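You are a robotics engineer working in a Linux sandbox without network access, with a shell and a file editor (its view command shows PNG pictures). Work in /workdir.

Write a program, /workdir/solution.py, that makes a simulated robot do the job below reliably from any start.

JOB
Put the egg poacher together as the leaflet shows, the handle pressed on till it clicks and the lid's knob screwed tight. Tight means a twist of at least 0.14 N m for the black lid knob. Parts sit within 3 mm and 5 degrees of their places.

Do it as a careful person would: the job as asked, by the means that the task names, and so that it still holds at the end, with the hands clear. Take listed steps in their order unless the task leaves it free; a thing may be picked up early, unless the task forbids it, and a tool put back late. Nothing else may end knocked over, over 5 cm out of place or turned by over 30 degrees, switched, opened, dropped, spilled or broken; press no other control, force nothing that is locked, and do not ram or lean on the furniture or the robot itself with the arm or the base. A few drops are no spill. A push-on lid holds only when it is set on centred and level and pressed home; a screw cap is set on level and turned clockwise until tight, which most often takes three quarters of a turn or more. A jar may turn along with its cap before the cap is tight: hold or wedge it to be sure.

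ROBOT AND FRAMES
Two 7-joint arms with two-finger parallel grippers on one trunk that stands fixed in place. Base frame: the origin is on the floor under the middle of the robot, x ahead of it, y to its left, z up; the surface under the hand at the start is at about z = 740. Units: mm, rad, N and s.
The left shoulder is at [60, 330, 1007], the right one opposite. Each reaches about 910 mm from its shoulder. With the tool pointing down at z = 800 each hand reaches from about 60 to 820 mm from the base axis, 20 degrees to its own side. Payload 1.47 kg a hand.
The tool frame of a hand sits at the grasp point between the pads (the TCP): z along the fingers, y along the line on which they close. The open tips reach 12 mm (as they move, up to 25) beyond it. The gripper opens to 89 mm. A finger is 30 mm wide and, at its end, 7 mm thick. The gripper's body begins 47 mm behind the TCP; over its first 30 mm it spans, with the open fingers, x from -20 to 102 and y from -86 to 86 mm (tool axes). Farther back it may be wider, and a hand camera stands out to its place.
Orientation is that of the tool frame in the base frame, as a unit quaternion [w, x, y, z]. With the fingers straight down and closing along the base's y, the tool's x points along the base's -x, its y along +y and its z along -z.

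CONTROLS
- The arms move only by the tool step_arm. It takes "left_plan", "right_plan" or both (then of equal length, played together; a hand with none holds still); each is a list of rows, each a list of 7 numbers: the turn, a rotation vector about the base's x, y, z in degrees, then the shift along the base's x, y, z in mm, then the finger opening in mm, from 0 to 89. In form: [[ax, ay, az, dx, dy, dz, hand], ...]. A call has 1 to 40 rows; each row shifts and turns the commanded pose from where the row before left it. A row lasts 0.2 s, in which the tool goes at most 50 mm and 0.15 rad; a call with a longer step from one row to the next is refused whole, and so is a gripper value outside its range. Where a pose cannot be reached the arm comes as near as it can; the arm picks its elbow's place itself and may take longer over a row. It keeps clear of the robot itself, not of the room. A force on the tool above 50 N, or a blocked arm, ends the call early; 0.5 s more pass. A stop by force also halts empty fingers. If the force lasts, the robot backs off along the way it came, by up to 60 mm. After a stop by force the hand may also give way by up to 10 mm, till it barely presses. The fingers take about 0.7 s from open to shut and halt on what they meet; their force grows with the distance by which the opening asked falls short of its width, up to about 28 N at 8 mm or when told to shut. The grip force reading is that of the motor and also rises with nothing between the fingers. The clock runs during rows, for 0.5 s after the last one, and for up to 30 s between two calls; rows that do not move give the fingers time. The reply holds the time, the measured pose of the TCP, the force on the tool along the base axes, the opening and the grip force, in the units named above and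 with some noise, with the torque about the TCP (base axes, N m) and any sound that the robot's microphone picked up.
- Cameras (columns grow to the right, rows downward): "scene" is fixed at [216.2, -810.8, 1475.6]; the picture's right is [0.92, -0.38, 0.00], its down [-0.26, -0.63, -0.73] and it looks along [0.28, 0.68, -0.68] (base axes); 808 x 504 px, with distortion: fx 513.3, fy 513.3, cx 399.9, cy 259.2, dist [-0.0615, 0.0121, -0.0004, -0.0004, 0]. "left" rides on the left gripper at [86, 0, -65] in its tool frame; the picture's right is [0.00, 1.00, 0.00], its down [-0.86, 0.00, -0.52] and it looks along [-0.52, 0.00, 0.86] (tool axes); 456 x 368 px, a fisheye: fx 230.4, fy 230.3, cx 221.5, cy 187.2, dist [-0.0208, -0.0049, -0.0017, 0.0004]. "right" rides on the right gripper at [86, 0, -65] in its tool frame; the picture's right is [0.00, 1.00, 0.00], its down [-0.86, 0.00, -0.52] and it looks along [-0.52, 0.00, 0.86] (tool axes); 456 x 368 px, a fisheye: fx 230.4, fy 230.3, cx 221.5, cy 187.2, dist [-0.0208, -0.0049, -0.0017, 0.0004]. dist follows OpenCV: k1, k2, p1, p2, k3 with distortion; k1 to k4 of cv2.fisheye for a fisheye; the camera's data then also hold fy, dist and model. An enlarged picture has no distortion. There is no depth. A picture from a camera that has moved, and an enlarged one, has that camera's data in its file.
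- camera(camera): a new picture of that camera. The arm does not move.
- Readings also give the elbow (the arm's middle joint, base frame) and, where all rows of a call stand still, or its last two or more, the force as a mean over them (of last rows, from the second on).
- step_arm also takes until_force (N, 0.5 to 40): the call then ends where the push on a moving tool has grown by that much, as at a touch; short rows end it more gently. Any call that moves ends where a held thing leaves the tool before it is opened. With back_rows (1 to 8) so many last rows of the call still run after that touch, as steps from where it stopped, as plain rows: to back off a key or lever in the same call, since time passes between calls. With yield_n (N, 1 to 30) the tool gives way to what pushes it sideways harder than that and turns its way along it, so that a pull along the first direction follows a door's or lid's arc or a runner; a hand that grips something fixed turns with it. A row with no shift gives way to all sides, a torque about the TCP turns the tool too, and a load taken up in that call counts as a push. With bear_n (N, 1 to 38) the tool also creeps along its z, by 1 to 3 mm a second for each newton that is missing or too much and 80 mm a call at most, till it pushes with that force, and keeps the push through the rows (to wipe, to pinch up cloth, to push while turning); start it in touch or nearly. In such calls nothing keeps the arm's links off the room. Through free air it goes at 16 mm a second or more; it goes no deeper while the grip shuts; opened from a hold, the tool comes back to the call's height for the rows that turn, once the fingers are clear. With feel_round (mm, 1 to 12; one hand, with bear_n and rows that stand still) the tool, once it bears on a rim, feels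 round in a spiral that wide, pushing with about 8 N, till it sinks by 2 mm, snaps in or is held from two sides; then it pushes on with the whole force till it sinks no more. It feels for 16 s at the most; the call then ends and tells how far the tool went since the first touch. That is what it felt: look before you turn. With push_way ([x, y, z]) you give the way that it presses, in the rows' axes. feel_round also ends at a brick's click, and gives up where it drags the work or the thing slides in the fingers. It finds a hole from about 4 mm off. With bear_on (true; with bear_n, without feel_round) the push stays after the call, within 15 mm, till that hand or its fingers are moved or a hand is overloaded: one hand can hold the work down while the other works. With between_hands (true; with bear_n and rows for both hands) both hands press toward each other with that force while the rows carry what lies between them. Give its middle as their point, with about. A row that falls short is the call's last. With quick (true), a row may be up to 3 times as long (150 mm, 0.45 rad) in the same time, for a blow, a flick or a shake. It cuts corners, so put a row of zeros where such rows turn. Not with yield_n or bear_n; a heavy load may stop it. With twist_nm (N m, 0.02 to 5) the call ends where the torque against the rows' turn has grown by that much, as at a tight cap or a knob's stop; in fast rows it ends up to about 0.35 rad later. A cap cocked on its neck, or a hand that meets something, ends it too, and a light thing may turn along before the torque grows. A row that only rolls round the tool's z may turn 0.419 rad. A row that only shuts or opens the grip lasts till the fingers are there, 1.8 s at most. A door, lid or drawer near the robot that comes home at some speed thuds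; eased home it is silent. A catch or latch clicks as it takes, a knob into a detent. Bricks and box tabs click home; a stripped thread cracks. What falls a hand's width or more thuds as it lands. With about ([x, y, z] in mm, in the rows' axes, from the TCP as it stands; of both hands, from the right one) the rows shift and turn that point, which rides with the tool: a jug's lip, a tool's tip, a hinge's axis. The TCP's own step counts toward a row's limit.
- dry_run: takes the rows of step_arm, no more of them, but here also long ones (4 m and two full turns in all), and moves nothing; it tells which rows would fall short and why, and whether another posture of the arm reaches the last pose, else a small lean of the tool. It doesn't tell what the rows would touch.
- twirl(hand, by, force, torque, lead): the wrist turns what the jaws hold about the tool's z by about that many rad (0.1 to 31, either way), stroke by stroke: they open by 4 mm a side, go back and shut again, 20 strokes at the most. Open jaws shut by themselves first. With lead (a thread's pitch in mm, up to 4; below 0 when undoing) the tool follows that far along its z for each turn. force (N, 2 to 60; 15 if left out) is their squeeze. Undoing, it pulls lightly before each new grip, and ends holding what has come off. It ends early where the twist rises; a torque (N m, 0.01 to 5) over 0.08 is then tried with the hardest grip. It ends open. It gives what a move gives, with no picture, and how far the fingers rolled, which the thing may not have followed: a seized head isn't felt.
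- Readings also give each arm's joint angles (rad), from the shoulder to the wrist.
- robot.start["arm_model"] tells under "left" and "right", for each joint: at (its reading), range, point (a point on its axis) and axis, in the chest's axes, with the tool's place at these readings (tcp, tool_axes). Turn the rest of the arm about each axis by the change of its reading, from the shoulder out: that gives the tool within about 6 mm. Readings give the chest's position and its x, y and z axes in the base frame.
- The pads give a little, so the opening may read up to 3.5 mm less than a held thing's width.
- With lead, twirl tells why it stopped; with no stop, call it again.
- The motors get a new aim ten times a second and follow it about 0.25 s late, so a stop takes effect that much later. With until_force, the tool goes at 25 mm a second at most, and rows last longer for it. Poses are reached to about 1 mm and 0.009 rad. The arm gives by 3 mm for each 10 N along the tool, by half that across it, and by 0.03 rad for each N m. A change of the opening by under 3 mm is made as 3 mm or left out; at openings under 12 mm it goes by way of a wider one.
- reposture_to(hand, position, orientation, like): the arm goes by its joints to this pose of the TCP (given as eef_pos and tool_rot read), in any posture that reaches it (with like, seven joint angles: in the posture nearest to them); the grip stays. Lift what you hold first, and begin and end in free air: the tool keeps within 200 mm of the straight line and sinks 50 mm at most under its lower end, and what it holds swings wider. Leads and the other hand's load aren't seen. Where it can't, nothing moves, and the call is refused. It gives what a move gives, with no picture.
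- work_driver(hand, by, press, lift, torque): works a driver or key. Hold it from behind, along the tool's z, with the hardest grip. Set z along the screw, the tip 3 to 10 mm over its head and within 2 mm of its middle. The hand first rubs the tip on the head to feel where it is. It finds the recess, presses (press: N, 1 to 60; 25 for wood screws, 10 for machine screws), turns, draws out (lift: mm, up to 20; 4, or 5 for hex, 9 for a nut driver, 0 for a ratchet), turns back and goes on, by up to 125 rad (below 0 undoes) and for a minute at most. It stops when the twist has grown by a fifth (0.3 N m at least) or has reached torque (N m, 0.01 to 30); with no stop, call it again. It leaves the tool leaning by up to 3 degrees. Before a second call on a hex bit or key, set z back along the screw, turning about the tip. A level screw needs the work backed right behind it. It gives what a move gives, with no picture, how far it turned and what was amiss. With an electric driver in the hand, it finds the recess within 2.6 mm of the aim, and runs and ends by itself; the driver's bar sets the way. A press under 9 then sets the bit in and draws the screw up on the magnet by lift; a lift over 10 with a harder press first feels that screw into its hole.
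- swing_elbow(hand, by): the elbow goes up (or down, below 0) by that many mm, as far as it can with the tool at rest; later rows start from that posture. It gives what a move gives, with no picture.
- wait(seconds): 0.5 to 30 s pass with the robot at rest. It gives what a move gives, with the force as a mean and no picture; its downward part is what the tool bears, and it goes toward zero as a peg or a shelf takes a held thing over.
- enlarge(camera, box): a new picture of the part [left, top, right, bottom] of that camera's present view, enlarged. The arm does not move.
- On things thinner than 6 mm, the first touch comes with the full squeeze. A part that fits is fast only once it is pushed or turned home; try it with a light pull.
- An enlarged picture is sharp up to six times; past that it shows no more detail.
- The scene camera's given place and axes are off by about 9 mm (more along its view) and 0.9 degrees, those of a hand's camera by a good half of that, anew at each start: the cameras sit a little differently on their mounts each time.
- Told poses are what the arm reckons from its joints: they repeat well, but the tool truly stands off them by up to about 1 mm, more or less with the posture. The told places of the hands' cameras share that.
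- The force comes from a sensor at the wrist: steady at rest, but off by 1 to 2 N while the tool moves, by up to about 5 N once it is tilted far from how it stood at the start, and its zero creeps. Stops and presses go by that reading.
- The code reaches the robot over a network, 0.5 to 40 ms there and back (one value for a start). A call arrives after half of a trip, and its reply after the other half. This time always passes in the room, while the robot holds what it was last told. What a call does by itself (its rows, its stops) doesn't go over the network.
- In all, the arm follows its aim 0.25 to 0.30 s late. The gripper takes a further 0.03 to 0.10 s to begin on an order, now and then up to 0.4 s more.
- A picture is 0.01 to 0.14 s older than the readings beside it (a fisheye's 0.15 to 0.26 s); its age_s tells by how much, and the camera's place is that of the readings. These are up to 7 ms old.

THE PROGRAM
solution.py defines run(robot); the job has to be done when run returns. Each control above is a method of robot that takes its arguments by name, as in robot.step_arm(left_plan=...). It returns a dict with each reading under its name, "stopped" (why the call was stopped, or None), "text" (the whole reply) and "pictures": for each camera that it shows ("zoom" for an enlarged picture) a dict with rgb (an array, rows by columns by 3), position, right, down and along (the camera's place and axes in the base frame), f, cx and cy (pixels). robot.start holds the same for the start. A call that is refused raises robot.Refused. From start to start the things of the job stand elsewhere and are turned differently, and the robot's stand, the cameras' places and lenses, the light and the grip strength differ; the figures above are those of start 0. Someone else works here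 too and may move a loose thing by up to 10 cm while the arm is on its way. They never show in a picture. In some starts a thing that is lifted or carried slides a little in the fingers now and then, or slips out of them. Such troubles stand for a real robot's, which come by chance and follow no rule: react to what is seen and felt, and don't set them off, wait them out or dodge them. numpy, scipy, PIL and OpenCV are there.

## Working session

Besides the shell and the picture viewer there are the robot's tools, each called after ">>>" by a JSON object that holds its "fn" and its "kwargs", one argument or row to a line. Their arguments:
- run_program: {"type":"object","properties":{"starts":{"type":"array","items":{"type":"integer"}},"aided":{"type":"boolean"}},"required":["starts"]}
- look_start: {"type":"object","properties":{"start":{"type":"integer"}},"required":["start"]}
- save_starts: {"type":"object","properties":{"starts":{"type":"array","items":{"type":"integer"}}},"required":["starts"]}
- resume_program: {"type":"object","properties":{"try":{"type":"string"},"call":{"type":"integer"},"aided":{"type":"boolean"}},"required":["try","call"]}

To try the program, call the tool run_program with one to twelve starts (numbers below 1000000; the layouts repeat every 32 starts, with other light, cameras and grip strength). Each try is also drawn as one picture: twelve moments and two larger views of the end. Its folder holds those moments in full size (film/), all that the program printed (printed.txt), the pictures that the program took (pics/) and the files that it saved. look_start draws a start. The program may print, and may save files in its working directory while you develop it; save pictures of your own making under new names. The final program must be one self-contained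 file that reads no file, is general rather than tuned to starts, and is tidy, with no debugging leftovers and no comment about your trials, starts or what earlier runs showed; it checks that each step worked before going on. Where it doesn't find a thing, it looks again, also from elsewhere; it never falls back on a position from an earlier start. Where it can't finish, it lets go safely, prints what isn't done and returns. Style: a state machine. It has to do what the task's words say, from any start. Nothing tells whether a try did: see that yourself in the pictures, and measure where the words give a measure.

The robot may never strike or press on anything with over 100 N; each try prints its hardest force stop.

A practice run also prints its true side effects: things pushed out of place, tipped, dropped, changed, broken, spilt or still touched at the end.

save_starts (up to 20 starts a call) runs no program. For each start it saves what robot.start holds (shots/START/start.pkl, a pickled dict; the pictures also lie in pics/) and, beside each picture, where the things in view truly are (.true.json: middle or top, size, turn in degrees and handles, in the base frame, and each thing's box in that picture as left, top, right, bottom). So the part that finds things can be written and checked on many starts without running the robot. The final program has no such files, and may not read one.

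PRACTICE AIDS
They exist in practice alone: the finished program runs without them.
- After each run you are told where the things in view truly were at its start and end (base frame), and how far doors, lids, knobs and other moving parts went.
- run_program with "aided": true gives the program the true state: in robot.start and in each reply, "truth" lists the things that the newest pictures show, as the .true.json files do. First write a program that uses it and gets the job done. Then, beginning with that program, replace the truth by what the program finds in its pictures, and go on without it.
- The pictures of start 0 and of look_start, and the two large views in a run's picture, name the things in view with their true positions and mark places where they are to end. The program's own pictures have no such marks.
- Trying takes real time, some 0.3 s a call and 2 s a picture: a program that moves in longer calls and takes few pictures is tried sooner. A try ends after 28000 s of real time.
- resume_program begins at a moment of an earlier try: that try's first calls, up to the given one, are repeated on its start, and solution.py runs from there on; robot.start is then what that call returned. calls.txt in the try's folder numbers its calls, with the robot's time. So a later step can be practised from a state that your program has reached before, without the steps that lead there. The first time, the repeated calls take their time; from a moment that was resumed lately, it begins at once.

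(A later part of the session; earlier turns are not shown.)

>>> {"fn": "run_program", "kwargs": {
  "starts": [0,1,3,5,6,7],
  "aided": true
}}

```text
start 0: the program ran to its end; ended at 1330 s after 779 calls; force stops 0; side effects: none; picture: runs/025_start0/film.png
truly, at the start (base frame, mm): steel poaching pan middle [614.0, -53.0, 772.0], turned -51.0 degrees; cup rack middle [564.0, -221.0, 756.0], turned -50.0 degrees; black poaching cup middle [714.0, 110.0, 761.0], turned -56.0 degrees; black poaching cup middle [718.0, 261.0, 761.0], turned 68.0 degrees; black poaching cup middle [643.0, 393.0, 761.0], turned 9.0 degrees; black poaching cup middle [462.0, 410.0, 761.0], turned -142.0 degrees; glass poacher lid middle [510.0, 212.0, 766.0], turned -93.0 degrees; black lid knob middle [640.0, -413.0, 754.0], turned 78.0 degrees; clip-on pan handle middle [517.0, -510.0, 749.0], turned 148.0 degrees
truly, at the end (base frame, mm): steel poaching pan middle [615.0, -52.0, 772.0], turned -50.0 degrees; cup rack middle [600.0, -34.0, 797.0], turned -50.0 degrees; black poaching cup middle [596.0, -88.0, 781.0], turned -94.0 degrees; black poaching cup middle [653.0, -38.0, 781.0], turned -6.0 degrees; black poaching cup middle [605.0, 21.0, 781.0], turned 85.0 degrees; black poaching cup middle [546.0, -30.0, 781.0], turned 175.0 degrees; glass poacher lid middle [600.0, -33.0, 823.0], turned -117.0 degrees; black lid knob middle [600.0, -33.0, 853.0], turned -84.0 degrees; clip-on pan handle middle [728.0, -186.0, 799.0], turned -50.0 degrees
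[150] SEAT_CUP: TEST DROP cup 1
[195] SEAT_CUP: TEST DROP cup 0
[224] SEAT_CUP: the cup is not where it was expected
[273] SEAT_CUP: the cup is not where it was expected
[435] SEAT_LID: TEST DROP lid 0
[511] SET_KNOB: TEST DROP knob 1
[540] SET_KNOB: the knob is not where it was expected
[611] SET_KNOB: TEST DROP knob 0
[641] SET_KNOB: the knob is not where it was expected
[779] The egg poacher is put together.
[779] end; cpu 62

start 1: the program ran to its end; ended at 1363 s after 782 calls; force stops 0; side effects: none; picture: runs/025_start1/film.png
truly, at the start (base frame, mm): steel poaching pan middle [596.0, -47.0, 772.0], turned -48.0 degrees; cup rack middle [533.0, -331.0, 756.0], turned 7.0 degrees; black poaching cup middle [714.0, 49.0, 761.0], turned -51.0 degrees; black poaching cup middle [738.0, 339.0, 761.0], turned 71.0 degrees; black poaching cup middle [641.0, 493.0, 761.0], turned -64.0 degrees; black poaching cup middle [474.0, 473.0, 761.0], turned 11.0 degrees; glass poacher lid middle [519.0, 232.0, 766.0], turned -104.0 degrees; black lid knob middle [720.0, -258.0, 754.0], turned -152.0 degrees; clip-on pan handle middle [645.0, -497.0, 749.0], turned -170.0 degrees
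truly, at the end (base frame, mm): steel poaching pan middle [596.0, -47.0, 772.0], turned -47.0 degrees; cup rack middle [581.0, -30.0, 797.0], turned 43.0 degrees; black poaching cup middle [583.0, 24.0, 781.0], turned 88.0 degrees; black poaching cup middle [635.0, -32.0, 781.0], turned -2.0 degrees; black poaching cup middle [527.0, -28.0, 781.0], turned 178.0 degrees; black poaching cup middle [578.0, -84.0, 781.0], turned -92.0 degrees; glass poacher lid middle [581.0, -29.0, 823.0], turned -85.0 degrees; black lid knob middle [472.0, 115.0, 756.0], turned -95.0 degrees; clip-on pan handle middle [715.0, -175.0, 799.0], turned -47.0 degrees
[167] SEAT_CUP: TEST DROP cup 1
[217] SEAT_CUP: TEST DROP cup 0
[246] SEAT_CUP: the cup is not where it was expected
[292] SEAT_CUP: the cup is not where it was expected
[477] SEAT_LID: TEST DROP lid 0
[596] SET_KNOB: TEST DROP knob 1
[624] SET_KNOB: the knob is not where it was expected
[697] SET_KNOB: TEST DROP knob 0
[727] SET_KNOB: the knob is not where it was expected
[780] SET_KNOB: the knob is not where it was expected
[782] Not done: the knob is not on; the knob is not tight
[782] end; cpu 76

start 3: the program ran to its end; ended at 674 s after 398 calls; force stops 0; side effects: none; picture: runs/025_start3/film.png
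truly, at the start (base frame, mm): steel poaching pan middle [580.0, -62.0, 772.0], turned -50.0 degrees; cup rack middle [448.0, -264.0, 756.0], turned -100.0 degrees; black poaching cup middle [653.0, 136.0, 761.0], turned -16.0 degrees; black poaching cup middle [635.0, 299.0, 761.0], turned -118.0 degrees; black poaching cup middle [698.0, 419.0, 761.0], turned -49.0 degrees; black poaching cup middle [512.0, 476.0, 761.0], turned -112.0 degrees; glass poacher lid middle [446.0, 274.0, 766.0], turned -4.0 degrees; black lid knob middle [745.0, -267.0, 754.0], turned 35.0 degrees; clip-on pan handle middle [524.0, -469.0, 749.0], turned -159.0 degrees
truly, at the end (base frame, mm): steel poaching pan middle [581.0, -62.0, 772.0], turned -49.0 degrees; cup rack middle [566.0, -46.0, 797.0], turned -49.0 degrees; black poaching cup middle [619.0, -48.0, 781.0], turned -3.0 degrees; black poaching cup middle [745.0, 167.0, 763.0], turned -48.0 degrees; black poaching cup middle [513.0, -42.0, 781.0], turned 174.0 degrees; black poaching cup middle [780.0, 160.0, 761.0], turned -73.0 degrees; glass poacher lid middle [446.0, 274.0, 766.0], turned -4.0 degrees; black lid knob middle [399.0, -31.0, 754.0], turned 65.0 degrees; clip-on pan handle middle [696.0, -194.0, 799.0], turned -49.0 degrees
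[167] SEAT_CUP: TEST DROP cup 1
[225] SEAT_CUP: TEST DROP cup 0
[310] SEAT_CUP: the cup is not where it was expected
[317] STAND_UP: the cup is not where it was expected
[355] SEAT_CUP: the cup is not where it was expected
[360] STAND_UP: the cup is not where it was expected
[396] SEAT_CUP: the cup is not where it was expected
[398] Not done: 2 of the cups are not in; the lid is not on; the knob is not on; the knob is not tight
[398] end; cpu 45

start 5: the program ran to its end; ended at 1324 s after 791 calls; force stops 0; side effects: none; picture: runs/025_start5/film.png
truly, at the start (base frame, mm): steel poaching pan middle [605.0, -49.0, 772.0], turned -50.0 degrees; cup rack middle [578.0, -283.0, 756.0], turned -90.0 degrees; black poaching cup middle [733.0, 182.0, 761.0], turned 159.0 degrees; black poaching cup middle [735.0, 308.0, 761.0], turned 96.0 degrees; black poaching cup middle [762.0, 453.0, 761.0], turned 56.0 degrees; black poaching cup middle [324.0, 277.0, 761.0], turned -22.0 degrees; glass poacher lid middle [559.0, 224.0, 766.0], turned -86.0 degrees; black lid knob middle [733.0, -322.0, 754.0], turned -176.0 degrees; clip-on pan handle middle [491.0, -538.0, 749.0], turned -53.0 degrees
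truly, at the end (base frame, mm): steel poaching pan middle [606.0, -49.0, 772.0], turned -49.0 degrees; cup rack middle [591.0, -31.0, 797.0], turned -49.0 degrees; black poaching cup middle [594.0, 23.0, 781.0], turned 86.0 degrees; black poaching cup middle [588.0, -85.0, 781.0], turned -92.0 degrees; black poaching cup middle [645.0, -35.0, 781.0], turned -3.0 degrees; black poaching cup middle [538.0, -28.0, 781.0], turned 176.0 degrees; glass poacher lid middle [592.0, -31.0, 823.0], turned -105.0 degrees; black lid knob middle [592.0, -31.0, 853.0], turned -8.0 degrees; clip-on pan handle middle [722.0, -180.0, 799.0], turned -48.0 degrees
[143] SEAT_CUP: stopped in row 7 (right hand): the held thing left the tool; the commanded pose is now the measured one
[197] SEAT_CUP: TEST DROP cup 1
[241] SEAT_CUP: TEST DROP cup 0
[273] SEAT_CUP: the cup is not where it was expected
[447] SEAT_LID: TEST DROP lid 0
[519] SET_KNOB: TEST DROP knob 1
[548] SET_KNOB: the knob is not where it was expected
[620] SET_KNOB: TEST DROP knob 0
[650] SET_KNOB: the knob is not where it was expected
[791] The egg poacher is put together.
[791] end; cpu 59

start 6: the program ran to its end; ended at 1441 s after 941 calls; force stops 0; side effects: none; picture: runs/025_start6/film.png
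truly, at the start (base frame, mm): steel poaching pan middle [596.0, -47.0, 772.0], turned -48.0 degrees; cup rack middle [437.0, -198.0, 756.0], turned -57.0 degrees; black poaching cup middle [700.0, 179.0, 761.0], turned -85.0 degrees; black poaching cup middle [672.0, 295.0, 761.0], turned 112.0 degrees; black poaching cup middle [801.0, 394.0, 761.0], turned -15.0 degrees; black poaching cup middle [623.0, 407.0, 761.0], turned 36.0 degrees; glass poacher lid middle [494.0, 221.0, 766.0], turned -97.0 degrees; black lid knob middle [700.0, -253.0, 754.0], turned 48.0 degrees; clip-on pan handle middle [450.0, -418.0, 749.0], turned 179.0 degrees
truly, at the end (base frame, mm): steel poaching pan middle [595.0, -50.0, 772.0], turned -44.0 degrees; cup rack middle [578.0, -35.0, 797.0], turned -44.0 degrees; black poaching cup middle [578.0, -89.0, 781.0], turned -89.0 degrees; black poaching cup middle [525.0, -34.0, 781.0], turned -178.0 degrees; black poaching cup middle [633.0, -33.0, 781.0], turned 1.0 degrees; black poaching cup middle [579.0, 19.0, 781.0], turned 90.0 degrees; glass poacher lid middle [579.0, -35.0, 823.0], turned -112.0 degrees; black lid knob middle [399.0, 30.0, 754.0], turned 55.0 degrees; clip-on pan handle middle [721.0, -173.0, 799.0], turned -44.0 degrees
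[279] HOOK_HANDLE: the handle does not go on
[411] SEAT_CUP: TEST DROP cup 1
[441] SEAT_CUP: the cup is not where it was expected
[510] SEAT_CUP: TEST DROP cup 0
[654] SEAT_LID: TEST DROP lid 0
[687] SEAT_LID: the lid is not where it was expected
[692] STAND_UP: the lid is not where it was expected
[759] SET_KNOB: TEST DROP knob 1
[789] SET_KNOB: the knob is not where it was expected
[859] SET_KNOB: TEST DROP knob 0
[889] SET_KNOB: the knob is not where it was expected
[938] SET_KNOB: the knob is not where it was expected
[941] Not done: the knob is not on; the knob is not tight
[941] end; cpu 66

start 7: the program ran to its end; ended at 1271 s after 746 calls; force stops 0; side effects: none; picture: runs/025_start7/film.png
truly, at the start (base frame, mm): steel poaching pan middle [596.0, -97.0, 772.0], turned -48.0 degrees; cup rack middle [475.0, -300.0, 756.0], turned -55.0 degrees; black poaching cup middle [711.0, 5.0, 761.0], turned -13.0 degrees; black poaching cup middle [797.0, 220.0, 761.0], turned 27.0 degrees; black poaching cup middle [695.0, 395.0, 761.0], turned -81.0 degrees; black poaching cup middle [487.0, 411.0, 761.0], turned -58.0 degrees; glass poacher lid middle [539.0, 181.0, 766.0], turned -103.0 degrees; black lid knob middle [769.0, -382.0, 754.0], turned 40.0 degrees; clip-on pan handle middle [678.0, -477.0, 749.0], turned -72.0 degrees
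truly, at the end (base frame, mm): steel poaching pan middle [596.0, -97.0, 772.0], turned -47.0 degrees; cup rack middle [580.0, -80.0, 797.0], turned -47.0 degrees; black poaching cup middle [584.0, -26.0, 781.0], turned 88.0 degrees; black poaching cup middle [634.0, -82.0, 781.0], turned -2.0 degrees; black poaching cup middle [528.0, -78.0, 781.0], turned 178.0 degrees; black poaching cup middle [577.0, -134.0, 781.0], turned -94.0 degrees; glass poacher lid middle [580.0, -81.0, 823.0], turned 122.0 degrees; black lid knob middle [530.0, -275.0, 754.0], turned 30.0 degrees; clip-on pan handle middle [715.0, -226.0, 799.0], turned -47.0 degrees
[146] SEAT_CUP: TEST DROP cup 1
[212] SEAT_CUP: TEST DROP cup 0
[257] SEAT_CUP: stopped in row 16 (right hand): the held thing left the tool; the commanded pose is now the measured one
[400] SEAT_CUP: stopped in row 7 (left hand): the held thing left the tool; the commanded pose is now the measured one
[489] SEAT_LID: TEST DROP lid 0
[522] STAND_UP: the right hand can't get over the lid
[557] STAND_UP: the lid is not where it was expected
[608] STAND_UP: stopped in row 18 (left hand): the held thing left the tool; the commanded pose is now the measured one
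[677] SET_KNOB: TEST DROP knob 1
[707] SET_KNOB: the knob is not where it was expected
[725] STAND_UP: row 1 steps farther than a row can; nothing moved
[728] RECOVER: row 1 steps farther than a row can; nothing moved
[731] RECOVER: row 1 steps farther than a row can; nothing moved
[734] RECOVER: row 1 steps farther than a row can; nothing moved
[746] Not done: the knob is not on; the knob is not tight
[746] end; cpu 81
```

```bash
cd /workdir/runs; sed -n '1,/does not go on/p' 025_start6/notes.txt | cut -c1-170 | grep -v "^\[[0-9]*\] touch" ; grep touch 025_start6/notes.txt | head -32 | cut -c1-60 | paste - - - -; sed -n '/does not go on/,/PRESS_HANDLE/p' 025_start6/notes.txt | cut -c1-170
```

```text
[0] == SURVEY
[27] tilted []
[27] map [[1033, -721], [179, -712], [192, 631], [1046, 622]] leaflet (array([825., -25.]), 0) [('pan', 578, -30), ('lid', 492, 222), ('rack', 435, -198), ('handle', 379,
[27] == CALIBRATE
[40] calibrated on rack 0.93 [ 3.29 -3.39 -2.21] [-0.    0.09  0.04]
[57] calibrated on lid 0.83 [-3.5   1.71 -1.32] [0.57 0.29 0.06]
[57] tilted []
[57] map [[190, -692], [190, 620], [1042, 620], [1042, -692]] leaflet (array([830., -25.]), 0) [('pan', 580, -30), ('lid', 495, 222), ('rack', 438, -200), ('handle', 381,
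[57] == HOOK_HANDLE
[61]   fit#0 inspect handle q 0.96 n 223 moved [0.  2.3 0. ] [ 0.   0.  -0.7] err [-0.  -0.9  0. ] yaw 0.3
[61] handle direct 0.3 right f180 p0 a0 s0 -> [ 667. -127.] yaw -48
[64]   fit#1 measure_pan pan q 0.91 n 215 moved [ 1.6 -0.8  0. ] [0.  0.  0.1] err [ 0.1 -2.1  0. ] yaw 0.1
[68]   fit#2 confirm handle q 1.00 n 234 moved [-0.   0.7  0. ] [0. 0. 0.] err [-0.  -1.7  0. ] yaw 0.3
[73]   fit#3 measure_load handle q 0.53 n 102 moved [ 3.4  0.1 -4.5] [-0.4  0.2  0.2] err [-3.  -0.9 -4.9] yaw 0.4
[78]   fit#4 measure_lug pan q 0.77 n 168 moved [-0.7  0.7  0. ] [ 0.   0.  -0.1] err [ 0.2 -1.1  0. ] yaw 0.0
[80]   fit#5 measure_load handle q 0.86 n 94 moved [ 1.6 -0.2  0.3] [ 0.  -1.4 -0.3] err [ 3.2 -3.7 -2.9] yaw -0.1 tilt 1/1
[279] !! HOOK_HANDLE: the handle does not go on
[85] touch True [ 0.8 -0.2  9.1]	[91] touch True [-0.  -0.5  9.1]	[97] touch True [ 0.8 -0.   9.1]	[103] touch True [-0.   0.7  9. ]
[109] touch True [-0.1 -0.2  9.2]	[115] touch True [-0.1  0.5  9. ]	[121] touch True [ 0.4 -0.3  9.1]	[127] touch True [0.3 0.3 9.2]
[131] touch True [ 0.1 -0.   9.1]	[135] touch True [0.2 0.3 9. ]	[141] touch True [-0.   0.8  9.1]	[144] touch True [ 0.6 -0.7  9.1]
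[149] touch True [-0.   0.4  9.2]	[152] touch True [0.5 0.  9.4]	[158] touch True [0.5 0.2 9.1]	[161] touch True [ 0.2 -0.3  9.2]
[167] touch True [0.2 0.1 9.1]	[172] touch True [ 0.6 -0.3  9. ]	[176] touch True [-0.  -0.1  9.1]	[182] touch True [ 0.1 -0.   9. ]
[188] touch True [ 0.9 -0.2  9.2]	[193] touch True [0.4 0.1 9. ]	[199] touch True [-0.1  0.2  9.2]	[203] touch True [0.6 0.  9. ]
[206] touch True [ 0.2 -0.5  9.2]	[212] touch True [ 0.8 -0.4  9. ]	[218] touch True [-0.1  0.7  9.1]	[224] touch True [0.2 0.2 9.2]
[230] touch True [-0.2  0.   9.1]	[236] touch True [ 0.8 -0.6  9.3]	[242] touch True [-0.  -0.6  9.2]	[248] touch True [ 0.2 -0.   9. ]
[279] !! HOOK_HANDLE: the handle does not go on
[279] == RECOVER
[283]   fit#6 measure_load handle q 0.89 n 103 moved [ 0.1  0.5 -0.2] [0. 0. 0.] err [ 1.5 -4.6 -3.2] yaw 0.3 tilt 2/0
[285] put at -4.3
[289] == SURVEY
[315] tilted []
[315] map [[1035, -686], [183, -680], [192, 624], [1044, 618]] leaflet (array([832., -28.]), 0) [('pan', 578, -35), ('lid', 495, 222), ('rack', 438, -200), ('handle', 398
[315] == HOOK_HANDLE
[320]   fit#7 inspect handle q 1.00 n 257 moved [-0.  -4.2  0. ] [0.  0.  1.7] err [-1.1  0.1  0. ] yaw -0.3
[320] handle direct 0.3 right f180 p0 a0 s0 -> [ 669. -127.] yaw -45
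[324]   fit#8 measure_pan pan q 0.91 n 215 moved [1.  0.4 0. ] [0.  0.  0.2] err [ 0.1 -2.   0. ] yaw 0.2
[327]   fit#9 confirm handle q 1.00 n 235 moved [1.9 2.6 0. ] [0.  0.  0.1] err [ 1.6 -1.8  0. ] yaw -0.1
[332]   fit#10 measure_load handle q 0.92 n 91 moved [-0.1  0.6 -0.3] [-0.  -0.1  0.2] err [ 1.7 -1.2  0.4] yaw 0.0
[337]   fit#11 measure_lug pan q 0.86 n 170 moved [-0.9  1.   0. ] [ 0.   0.  -0.1] err [ 0.2 -0.7  0. ] yaw 0.1
[339]   fit#12 measure_load handle q 1.00 n 83 moved [ 0.2  0.2 -0.1] [ 0.   0.  -0.1] err [ 1.3 -0.7  0.2] yaw -0.0
[344] touch True [-0.4 -0.1  1. ]
[347] == PRESS_HANDLE
```

```bash
cd /workdir/runs; sed -n '/TEST DROP lid/,$p' 025_start7/notes.txt | cut -c1-200; echo; sed -n '/TEST DROP cup 0/,$p' 025_start3/notes.txt | cut -c1-200
```

```text
[489] !! SEAT_LID: TEST DROP lid 0
[489] == RECOVER
[491] == SURVEY
[515] tilted [('glass poacher lid', [571.0, 11.0, 811.0], 31)]
[515] map [[190, -740], [190, 578], [1042, 578], [1042, -740]] leaflet (array([808., -72.]), 0) [('pan', 582, -80), ('knob', 770, -380)]
[517]   fit#78 measure_pan pan q 0.87 n 304 moved [-0.  -1.2  0. ] [ 0.   0.  -0.3] err [ 1.5 -1.   0. ] yaw -0.3
[519]   fit#79 measure_seated lid q 0.35 n 140 moved [-0.8  1.2  0. ] [ 0.  0. -0.] err [ 10.9 -90.4  12.7] tilt 31/0
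[519] leaning lid (array([ 880., -505.,  835.]), 25, 'err [ 314.6 -506.2   47.8] tilt 31/25')
[519] == STAND_UP
[522] !! STAND_UP: the right hand can't get over the lid
[522] == RECOVER
[522] == SURVEY
[547] tilted [('glass poacher lid', [571.0, 11.0, 811.0], 31)]
[547] map [[190, -732], [190, 572], [1040, 572], [1040, -732]] leaflet (array([808., -72.]), 0) [('pan', 582, -80), ('knob', 770, -380)]
[549]   fit#80 measure_pan pan q 0.86 n 305 moved [-0.2 -1.6  0. ] [0.  0.  0.8] err [ 1.1 -1.   0. ] yaw -0.2
[551]   fit#81 measure_seated lid q 0.34 n 140 moved [0.3 1.6 0. ] [0. 0. 0.] err [ 11.5 -91.   12.7] tilt 31/0
[551] leaning lid (array([ 385., -565.,  794.]), 37, 'err [-173.7 -586.3    4.3] tilt 31/37')
[551] == STAND_UP
[557]   fit#82 inspect_doubtful lid q 0.00 n 436 moved [-0.  0.  0.] [-0.  0.  0.] err [-173.7 -586.3    4.3] tilt 31/37
[557] !! STAND_UP: the lid is not where it was expected
[557] == RECOVER
[557] == SURVEY
[584] tilted [('glass poacher lid', [571.0, 11.0, 811.0], 31)]
[584] map [[190, -732], [190, 580], [1042, 580], [1042, -732]] leaflet (array([808., -75.]), 0) [('pan', 580, -80), ('knob', 770, -380)]
[586]   fit#83 measure_pan pan q 0.86 n 303 moved [1.6 0.4 0. ] [ 0.   0.  -0.2] err [ 1.3 -1.1  0. ] yaw -0.2
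[588]   fit#84 measure_seated lid q 0.34 n 140 moved [-0.1  1.6  0. ] [ 0.  0. -0.] err [ 11.5 -90.7  12.7] tilt 31/0
[588] leaning lid (array([570.,   0., 785.]), 31, 'err [-3.4  2.5 -3.6] tilt 31/31')
[588] == STAND_UP
[595]   fit#85 inspect_doubtful lid q 0.90 n 436 moved [0.3 0.6 0. ] [-0.6  0.  -8.3] err [0.  1.5 0. ] tilt 31/30
[595] lid relay 0.5 left f240 p0 a0 s0 -> [400.  90.] yaw 90
[598]   fit#86 confirm lid q 0.92 n 119 moved [ 0.6 -0.1 -0.1] [-0.  0. -0.] err [-0.6  1.2  0. ] tilt 31/30
[603]   fit#87 measure_load lid q 0.74 n 100 moved [ 0.   0.1 -0.1] [ 0.4 -0.2  0. ] err [-0.2  1.3  0.4] tilt 30/31
[606]   fit#88 measure_load lid q 0.91 n 141 moved [ 1.1  1.  -3.6] [-0.3 -0.3  0. ] err [-1.2  1.  -0.4]
[608]    stop stopped in row 18 (left hand): the held thing left the tool; the commanded pose is now the measured one
[608] !! STAND_UP: stopped in row 18 (left hand): the held thing left the tool; the commanded pose is now the measured one
[608] == RECOVER
[610] == SURVEY
[634] tilted [('glass poacher lid', [571.0, 11.0, 811.0], 31), ('glass poacher lid', [570.0, 11.0, 840.0], 30)]
[634] map [[190, -742], [190, 570], [1042, 570], [1042, -742]] leaflet (array([808., -70.]), 0) [('pan', 582, -80), ('lid', 402, 90), ('knob', 770, -382)]
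[634] == SEAT_LID
[637]   fit#89 inspect lid q 0.94 n 218 moved [-1.6 -1.   0. ] [0.  0.  0.3] err [-0.1  1.   0.7]
[637] lid direct 0.0 right f60 p0 a0 s0 -> [582. -80.] yaw -17
[641]   fit#90 measure_pan pan q 0.93 n 388 moved [-0.7 -2.1  0. ] [ 0.   0.  -0.2] err [ 0.4 -1.1  0. ] yaw -0.2
[644]   fit#91 confirm lid q 0.93 n 193 moved [ 0.8 -1.   0. ] [ 0.  0. -0.] err [0.7 0.  0.7]
[649]   fit#92 measure_load lid q 0.91 n 141 moved [ 0.4  0.3 -0.1] [-0.5  0.2  0. ] err [0.8 0.8 0.5]
[651]   fit#93 measure_load lid q 0.96 n 104 moved [ 0.3  0.1 -0.1] [ 0.2 -0.2 -0. ] err [ 0.4  0.3 -0.1] tilt 1/1
[652]   fit#94 confirm_pan pan q 0.89 n 152 moved [0.1 0.5 0. ] [ 0.   0.  -0.1] err [ 0.8 -0.8  0. ] yaw -0.3
[654] put at -0.0
[657] == CHECK_SEAT
[659]   fit#95 measure_seated lid q 0.96 n 140 moved [-0.5 -1.6  0. ] [0. 0. 0.] err [ 0.  -1.   0.7]
[659] lid off by [1.6 0. ]
[659] == SET_KNOB
[662]   fit#96 inspect knob q 1.00 n 95 moved [-0.2  0.4  0. ] [0.  0.  0.1] err [ 0.8 -0.1  0. ]
[662] knob direct 3.4 right f40 p0 a0 s0 -> [581. -81.] yaw 43
[664]   fit#97 measure_pan pan q 0.98 n 380 moved [-0.1  0.3  0. ] [ 0.   0.  -0.2] err [ 0.9 -0.6  0. ] yaw -0.5
[667]   fit#98 confirm knob q 1.00 n 113 moved [-0.2  0.3  0. ] [0. 0. 0.] err [0.6 0.2 0. ]
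[672]   fit#99 measure_load knob q 1.00 n 76 moved [ 0.4 -0.4  0.1] [-0.2  0.  -0. ] err [ 0.5 -0.   0.4]
[675]    heard thud
[677] !! SET_KNOB: TEST DROP knob 1
[677] == RECOVER
[679] == SURVEY
[705] tilted [('black lid knob', [529.0, -277.0, 754.0], 180)]
[705] map [[190, -732], [190, 572], [1042, 572], [1042, -732]] leaflet (array([808., -72.]), 0) [('pan', 580, -80), ('knob', 532, -278)]
[705] == SET_KNOB
[707]   fit#100 inspect knob q 0.23 n 95 moved [-0.3 -2.5  0. ] [0. 0. 0.] err [ 3.2 -3.   0. ] tilt 180/0
[707] !! SET_KNOB: the knob is not where it was expected
[707] == RECOVER
[708] == STAND_UP
[712]   fit#101 inspect_doubtful knob q 0.95 n 228 moved [-2.7 -0.4  0. ] [0.  0.  0.1] err [ 0.8 -0.9  0. ] yaw -29.9 tilt 180/0
[712] knob righting left f180 p-20 a-7 s-15 -> [460.  60.] yaw 90
[719]   fit#102 confirm knob q 0.82 n 130 moved [0.5 1.8 0. ] [ 0.  0. -0.] err [1.3 0.9 0. ] yaw -29.9 tilt 180/0
[724]     left hand out of reach, approached as far as the arm can row 1 (row 1: the arm would meet the other arm; short by 20.0 mm and 0.0 rad)
[725] !! STAND_UP: row 1 steps farther than a row can; nothing moved
[725] == RECOVER
[726]     left hand out of reach, approached as far as the arm can row 1 (row 1: the arm would meet the other arm; short by 9.0 mm and 0.0 rad)
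[727]     left hand out of reach, approached as far as the arm can row 1 (row 1: the arm would meet the other arm; short by 26.0 mm and 0.0 rad)
[728] !! RECOVER: row 1 steps farther than a row can; nothing moved
[728] == RECOVER
[729]     left hand out of reach, approached as far as the arm can row 1 (row 1: the arm would meet the other arm; short by 10.0 mm and 0.0 rad)
[730]     left hand out of reach, approached as far as the arm can row 1 (row 1: the arm would meet the other arm; short by 26.0 mm and 0.0 rad)
[731] !! RECOVER: row 1 steps farther than a row can; nothing moved
[731] == RECOVER
[732]     left hand out of reach, approached as far as the arm can row 1 (row 1: the arm would meet the other arm; short by 10.0 mm and 0.0 rad)
[733]     left hand out of reach, approached as far as the arm can row 1 (row 1: the arm would meet the other arm; short by 26.0 mm and 0.0 rad)
[734] !! RECOVER: row 1 steps farther than a row can; nothing moved
[735]     left hand out of reach, approached as far as the arm can row 1 (row 1: the arm would meet the other arm; short by 10.0 mm and 0.0 rad)
[736]     left hand out of reach, approached as far as the arm can row 1 (row 1: the arm would meet the other arm; short by 26.0 mm and 0.0 rad)
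[746] !! Not done: the knob is not on; the knob is not tight
[746] !! end; cpu 81

[225] !! SEAT_CUP: TEST DROP cup 0
[225] == RECOVER
[227] == SURVEY
[249] tilted [('black poaching cup', [745.0, 167.0, 763.0], 147)]
[249] map [[188, -708], [188, 622], [1048, 622], [1048, -708]] leaflet (array([818.,  92.]), 2) [('pan', 568, -45), ('lid', 448, 272), ('cup', 652, 135), ('cup', 700, 418), ('cup', 755, 165), ('knob',
[251]   fit#32 measure_pan pan q 0.99 n 307 moved [-2.1 -0.8  0. ] [0.  0.  0.4] err [0.  0.5 0. ] yaw 0.4
[253]   fit#33 measure_seated cup q 0.18 n 298 moved [0.3 0.1 0. ] [0.  0.  0.3] err [ -32.8 -181.    20.6] yaw 8.7
[255]   fit#34 measure_seated cup q 0.21 n 299 moved [0. 0. 0.] [0.  0.  0.1] err [ -78.9 -127.6   20.6] yaw -36.5
[257]   fit#35 measure_seated cup q 0.17 n 299 moved [-0.3 -0.2  0. ] [ 0.   0.  -0.5] err [-142.7 -173.5   20.6] yaw -175.1
[259]   fit#36 measure_seated cup q 0.15 n 299 moved [0.2 0.1 0. ] [0.  0.  0.3] err [ -90.4 -231.2   20.6] yaw -24.3
[259] == SEAT_CUP
[262]   fit#37 inspect cup q 1.00 n 298 moved [-0.  0.  0.] [ 0.   0.  -0.3] err [-0.4 -1.8  0.6] yaw -0.3
[262] cup direct 1.1 left f0 p0 a0 s0 -> [620. -47.] yaw -4
[264]   fit#38 measure_pan pan q 0.97 n 329 moved [ 2.4 -1.   0. ] [ 0.   0.  -0.2] err [ 0.8 -2.   0. ] yaw 0.2
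[266]   fit#39 confirm cup q 0.77 n 299 moved [-0.2  0.5  0. ] [ 0.   0.  -0.2] err [-0.5 -1.2  0.6] yaw -0.5
[271]   fit#40 measure_load cup q 0.75 n 270 moved [ 1.3 -1.  -0.5] [-0.4 -0.  -0.8] err [ 0.7 -0.2 -0.6] yaw -1.3
[273]   fit#41 measure_load cup q 0.75 n 272 moved [-1.  -0.1 -0.4] [ 0.  -0.2  0.6] err [ 0.5 -0.5 -0.6] yaw -1.2
[274]   fit#42 confirm_pan pan q 0.98 n 246 moved [-1.  -0.3  0. ] [ 0.   0.  -0.2] err [-0.1 -1.5  0. ] yaw 0.1
[276] put at 4.5
[279] == CHECK_SEAT
[281]   fit#43 measure_seated cup q 1.00 n 298 moved [-0.  0.  0.] [0.  0.  0.4] err [ 0.1 -1.2  0.6] yaw -0.5
[281] cup off by [0.6 0.4]
[281] == SEAT_CUP
[284]   fit#44 inspect cup q 0.97 n 299 moved [-0.  0.  0.] [ 0.  0. -1.] err [ 0.1 -0.9  0.6] yaw 0.0
[284] cup direct 0.7 left f180 p0 a0 s0 -> [512. -42.] yaw 176
[287]   fit#45 measure_pan pan q 0.98 n 377 moved [0.1 0.7 0. ] [0. 0. 0.] err [ 0.5 -1.1  0. ] yaw 0.1
[292]   fit#46 confirm cup q 0.95 n 301 moved [0.3 0.1 0. ] [0. 0. 0.] err [ 0.3 -1.   0.6] yaw 0.0
[297]   fit#47 measure_load cup q 0.82 n 262 moved [-1.3 -0.7 -0.2] [-0.1  0.8 -0.7] err [-0.1  0.3 -0.1] yaw -0.7
[300]   fit#48 measure_load cup q 0.52 n 262 moved [ 3.8  0.7 -2.7] [ 1.3 -3.3  4.3] err [-1.7  1.1 -2.5] yaw 3.8 tilt 1/3
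[301]   fit#49 confirm_pan pan q 0.98 n 86 moved [ 0.2 -0.7  0. ] [0.  0.  0.1] err [ 0.2 -1.7  0. ] yaw 0.2
[303] put at 3.7
[306] == CHECK_SEAT
[308]   fit#50 measure_seated cup q 1.00 n 299 moved [-0. -0.  0.] [0.  0.  1.1] err [ 0.3 -1.3  0.6] yaw 0.3
[308] cup off by [1.7 1.9]
[308] == SEAT_CUP
[310]   fit#51 inspect cup q 0.18 n 298 moved [-0.3  0.3  0. ] [0.  0.  0.2] err [ 3.7 -6.4 -1.4] yaw 126.2 tilt 147/0
[310] !! SEAT_CUP: the cup is not where it was expected
[310] == RECOVER
[312] == STAND_UP
[317]   fit#52 inspect_doubtful cup q 0.24 n 229 moved [-2.6  6.8  0. ] [0.  0.  0.9] err [ 4.3  2.6 -1.4] yaw 78.9 tilt 147/0
[317] !! STAND_UP: the cup is not where it was expected
[317] == RECOVER
[317] == SURVEY
[343] tilted [('black poaching cup', [745.0, 167.0, 763.0], 147)]
[343] map [[188, -692], [188, 620], [1048, 620], [1048, -692]] leaflet (array([820.,  92.]), 2) [('pan', 568, -45), ('lid', 448, 272), ('cup', 758, 165), ('knob', 400, -30)]
[345]   fit#53 measure_pan pan q 0.99 n 306 moved [-2.2 -0.8  0. ] [0.  0.  0.4] err [-0.   0.6  0. ] yaw 0.4
[347]   fit#54 measure_seated cup q 0.16 n 299 moved [ 0. -0.  0.] [0.  0.  0.2] err [-47.4  55.8   0.6] yaw -45.4
[350]   fit#55 measure_seated cup q 0.15 n 298 moved [0. 0. 0.] [ 0.   0.  -0.2] err [ 48.  -54.1   0.6] yaw -42.8
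[350] == SEAT_CUP
[355]   fit#56 inspect cup q 0.18 n 298 moved [0.3 0.1 0. ] [ 0.   0.  -1.1] err [ 5.4 -3.7 -1.4] yaw 82.9 tilt 147/0
[355] !! SEAT_CUP: the cup is not where it was expected
[355] == RECOVER
[355] == STAND_UP
[360]   fit#57 inspect_doubtful cup q 0.22 n 581 moved [-4.3  5.   0. ] [  0.    0.  -12.6] err [ 6.  -3.2 -1.4] yaw 95.4 tilt 147/0
[360] !! STAND_UP: the cup is not where it was expected
[360] == RECOVER
[360] == SURVEY
[384] tilted [('black poaching cup', [745.0, 167.0, 763.0], 147)]
[384] map [[190, -685], [190, 620], [1050, 620], [1050, -685]] leaflet (array([820.,  90.]), 2) [('pan', 565, -45), ('lid', 448, 275), ('cup', 750, 165), ('knob', 400, -30)]
[386]   fit#58 measure_pan pan q 0.95 n 304 moved [-0.5  1.2  0. ] [0.  0.  0.4] err [0.1 0.7 0. ] yaw 0.4
[388]   fit#59 measure_seated cup q 0.16 n 299 moved [0.  0.1 0. ] [0.  0.  0.3] err [-47.3  55.7   0.6] yaw -45.3
[391]   fit#60 measure_seated cup q 0.15 n 298 moved [ 0. -0.  0.] [0.  0.  0.1] err [ 48.1 -54.    0.6] yaw -42.5
[391] == SEAT_CUP
[396]   fit#61 inspect cup q 0.25 n 299 moved [-0.1 -0.1  0. ] [ 0.   0.  -0.3] err [-0.6 -1.5 -1.4] yaw 77.7 tilt 147/0
[396] !! SEAT_CUP: the cup is not where it was expected
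[398] !! Not done: 2 of the cups are not in; the lid is not on; the knob is not on; the knob is not tight
[398] !! end; cpu 45
```

```bash
cd /workdir/dev; python3 fits.py 025_start6:3,5,6,10 025_start3:47,48,52 -c 4
```

```text
(no output)
```

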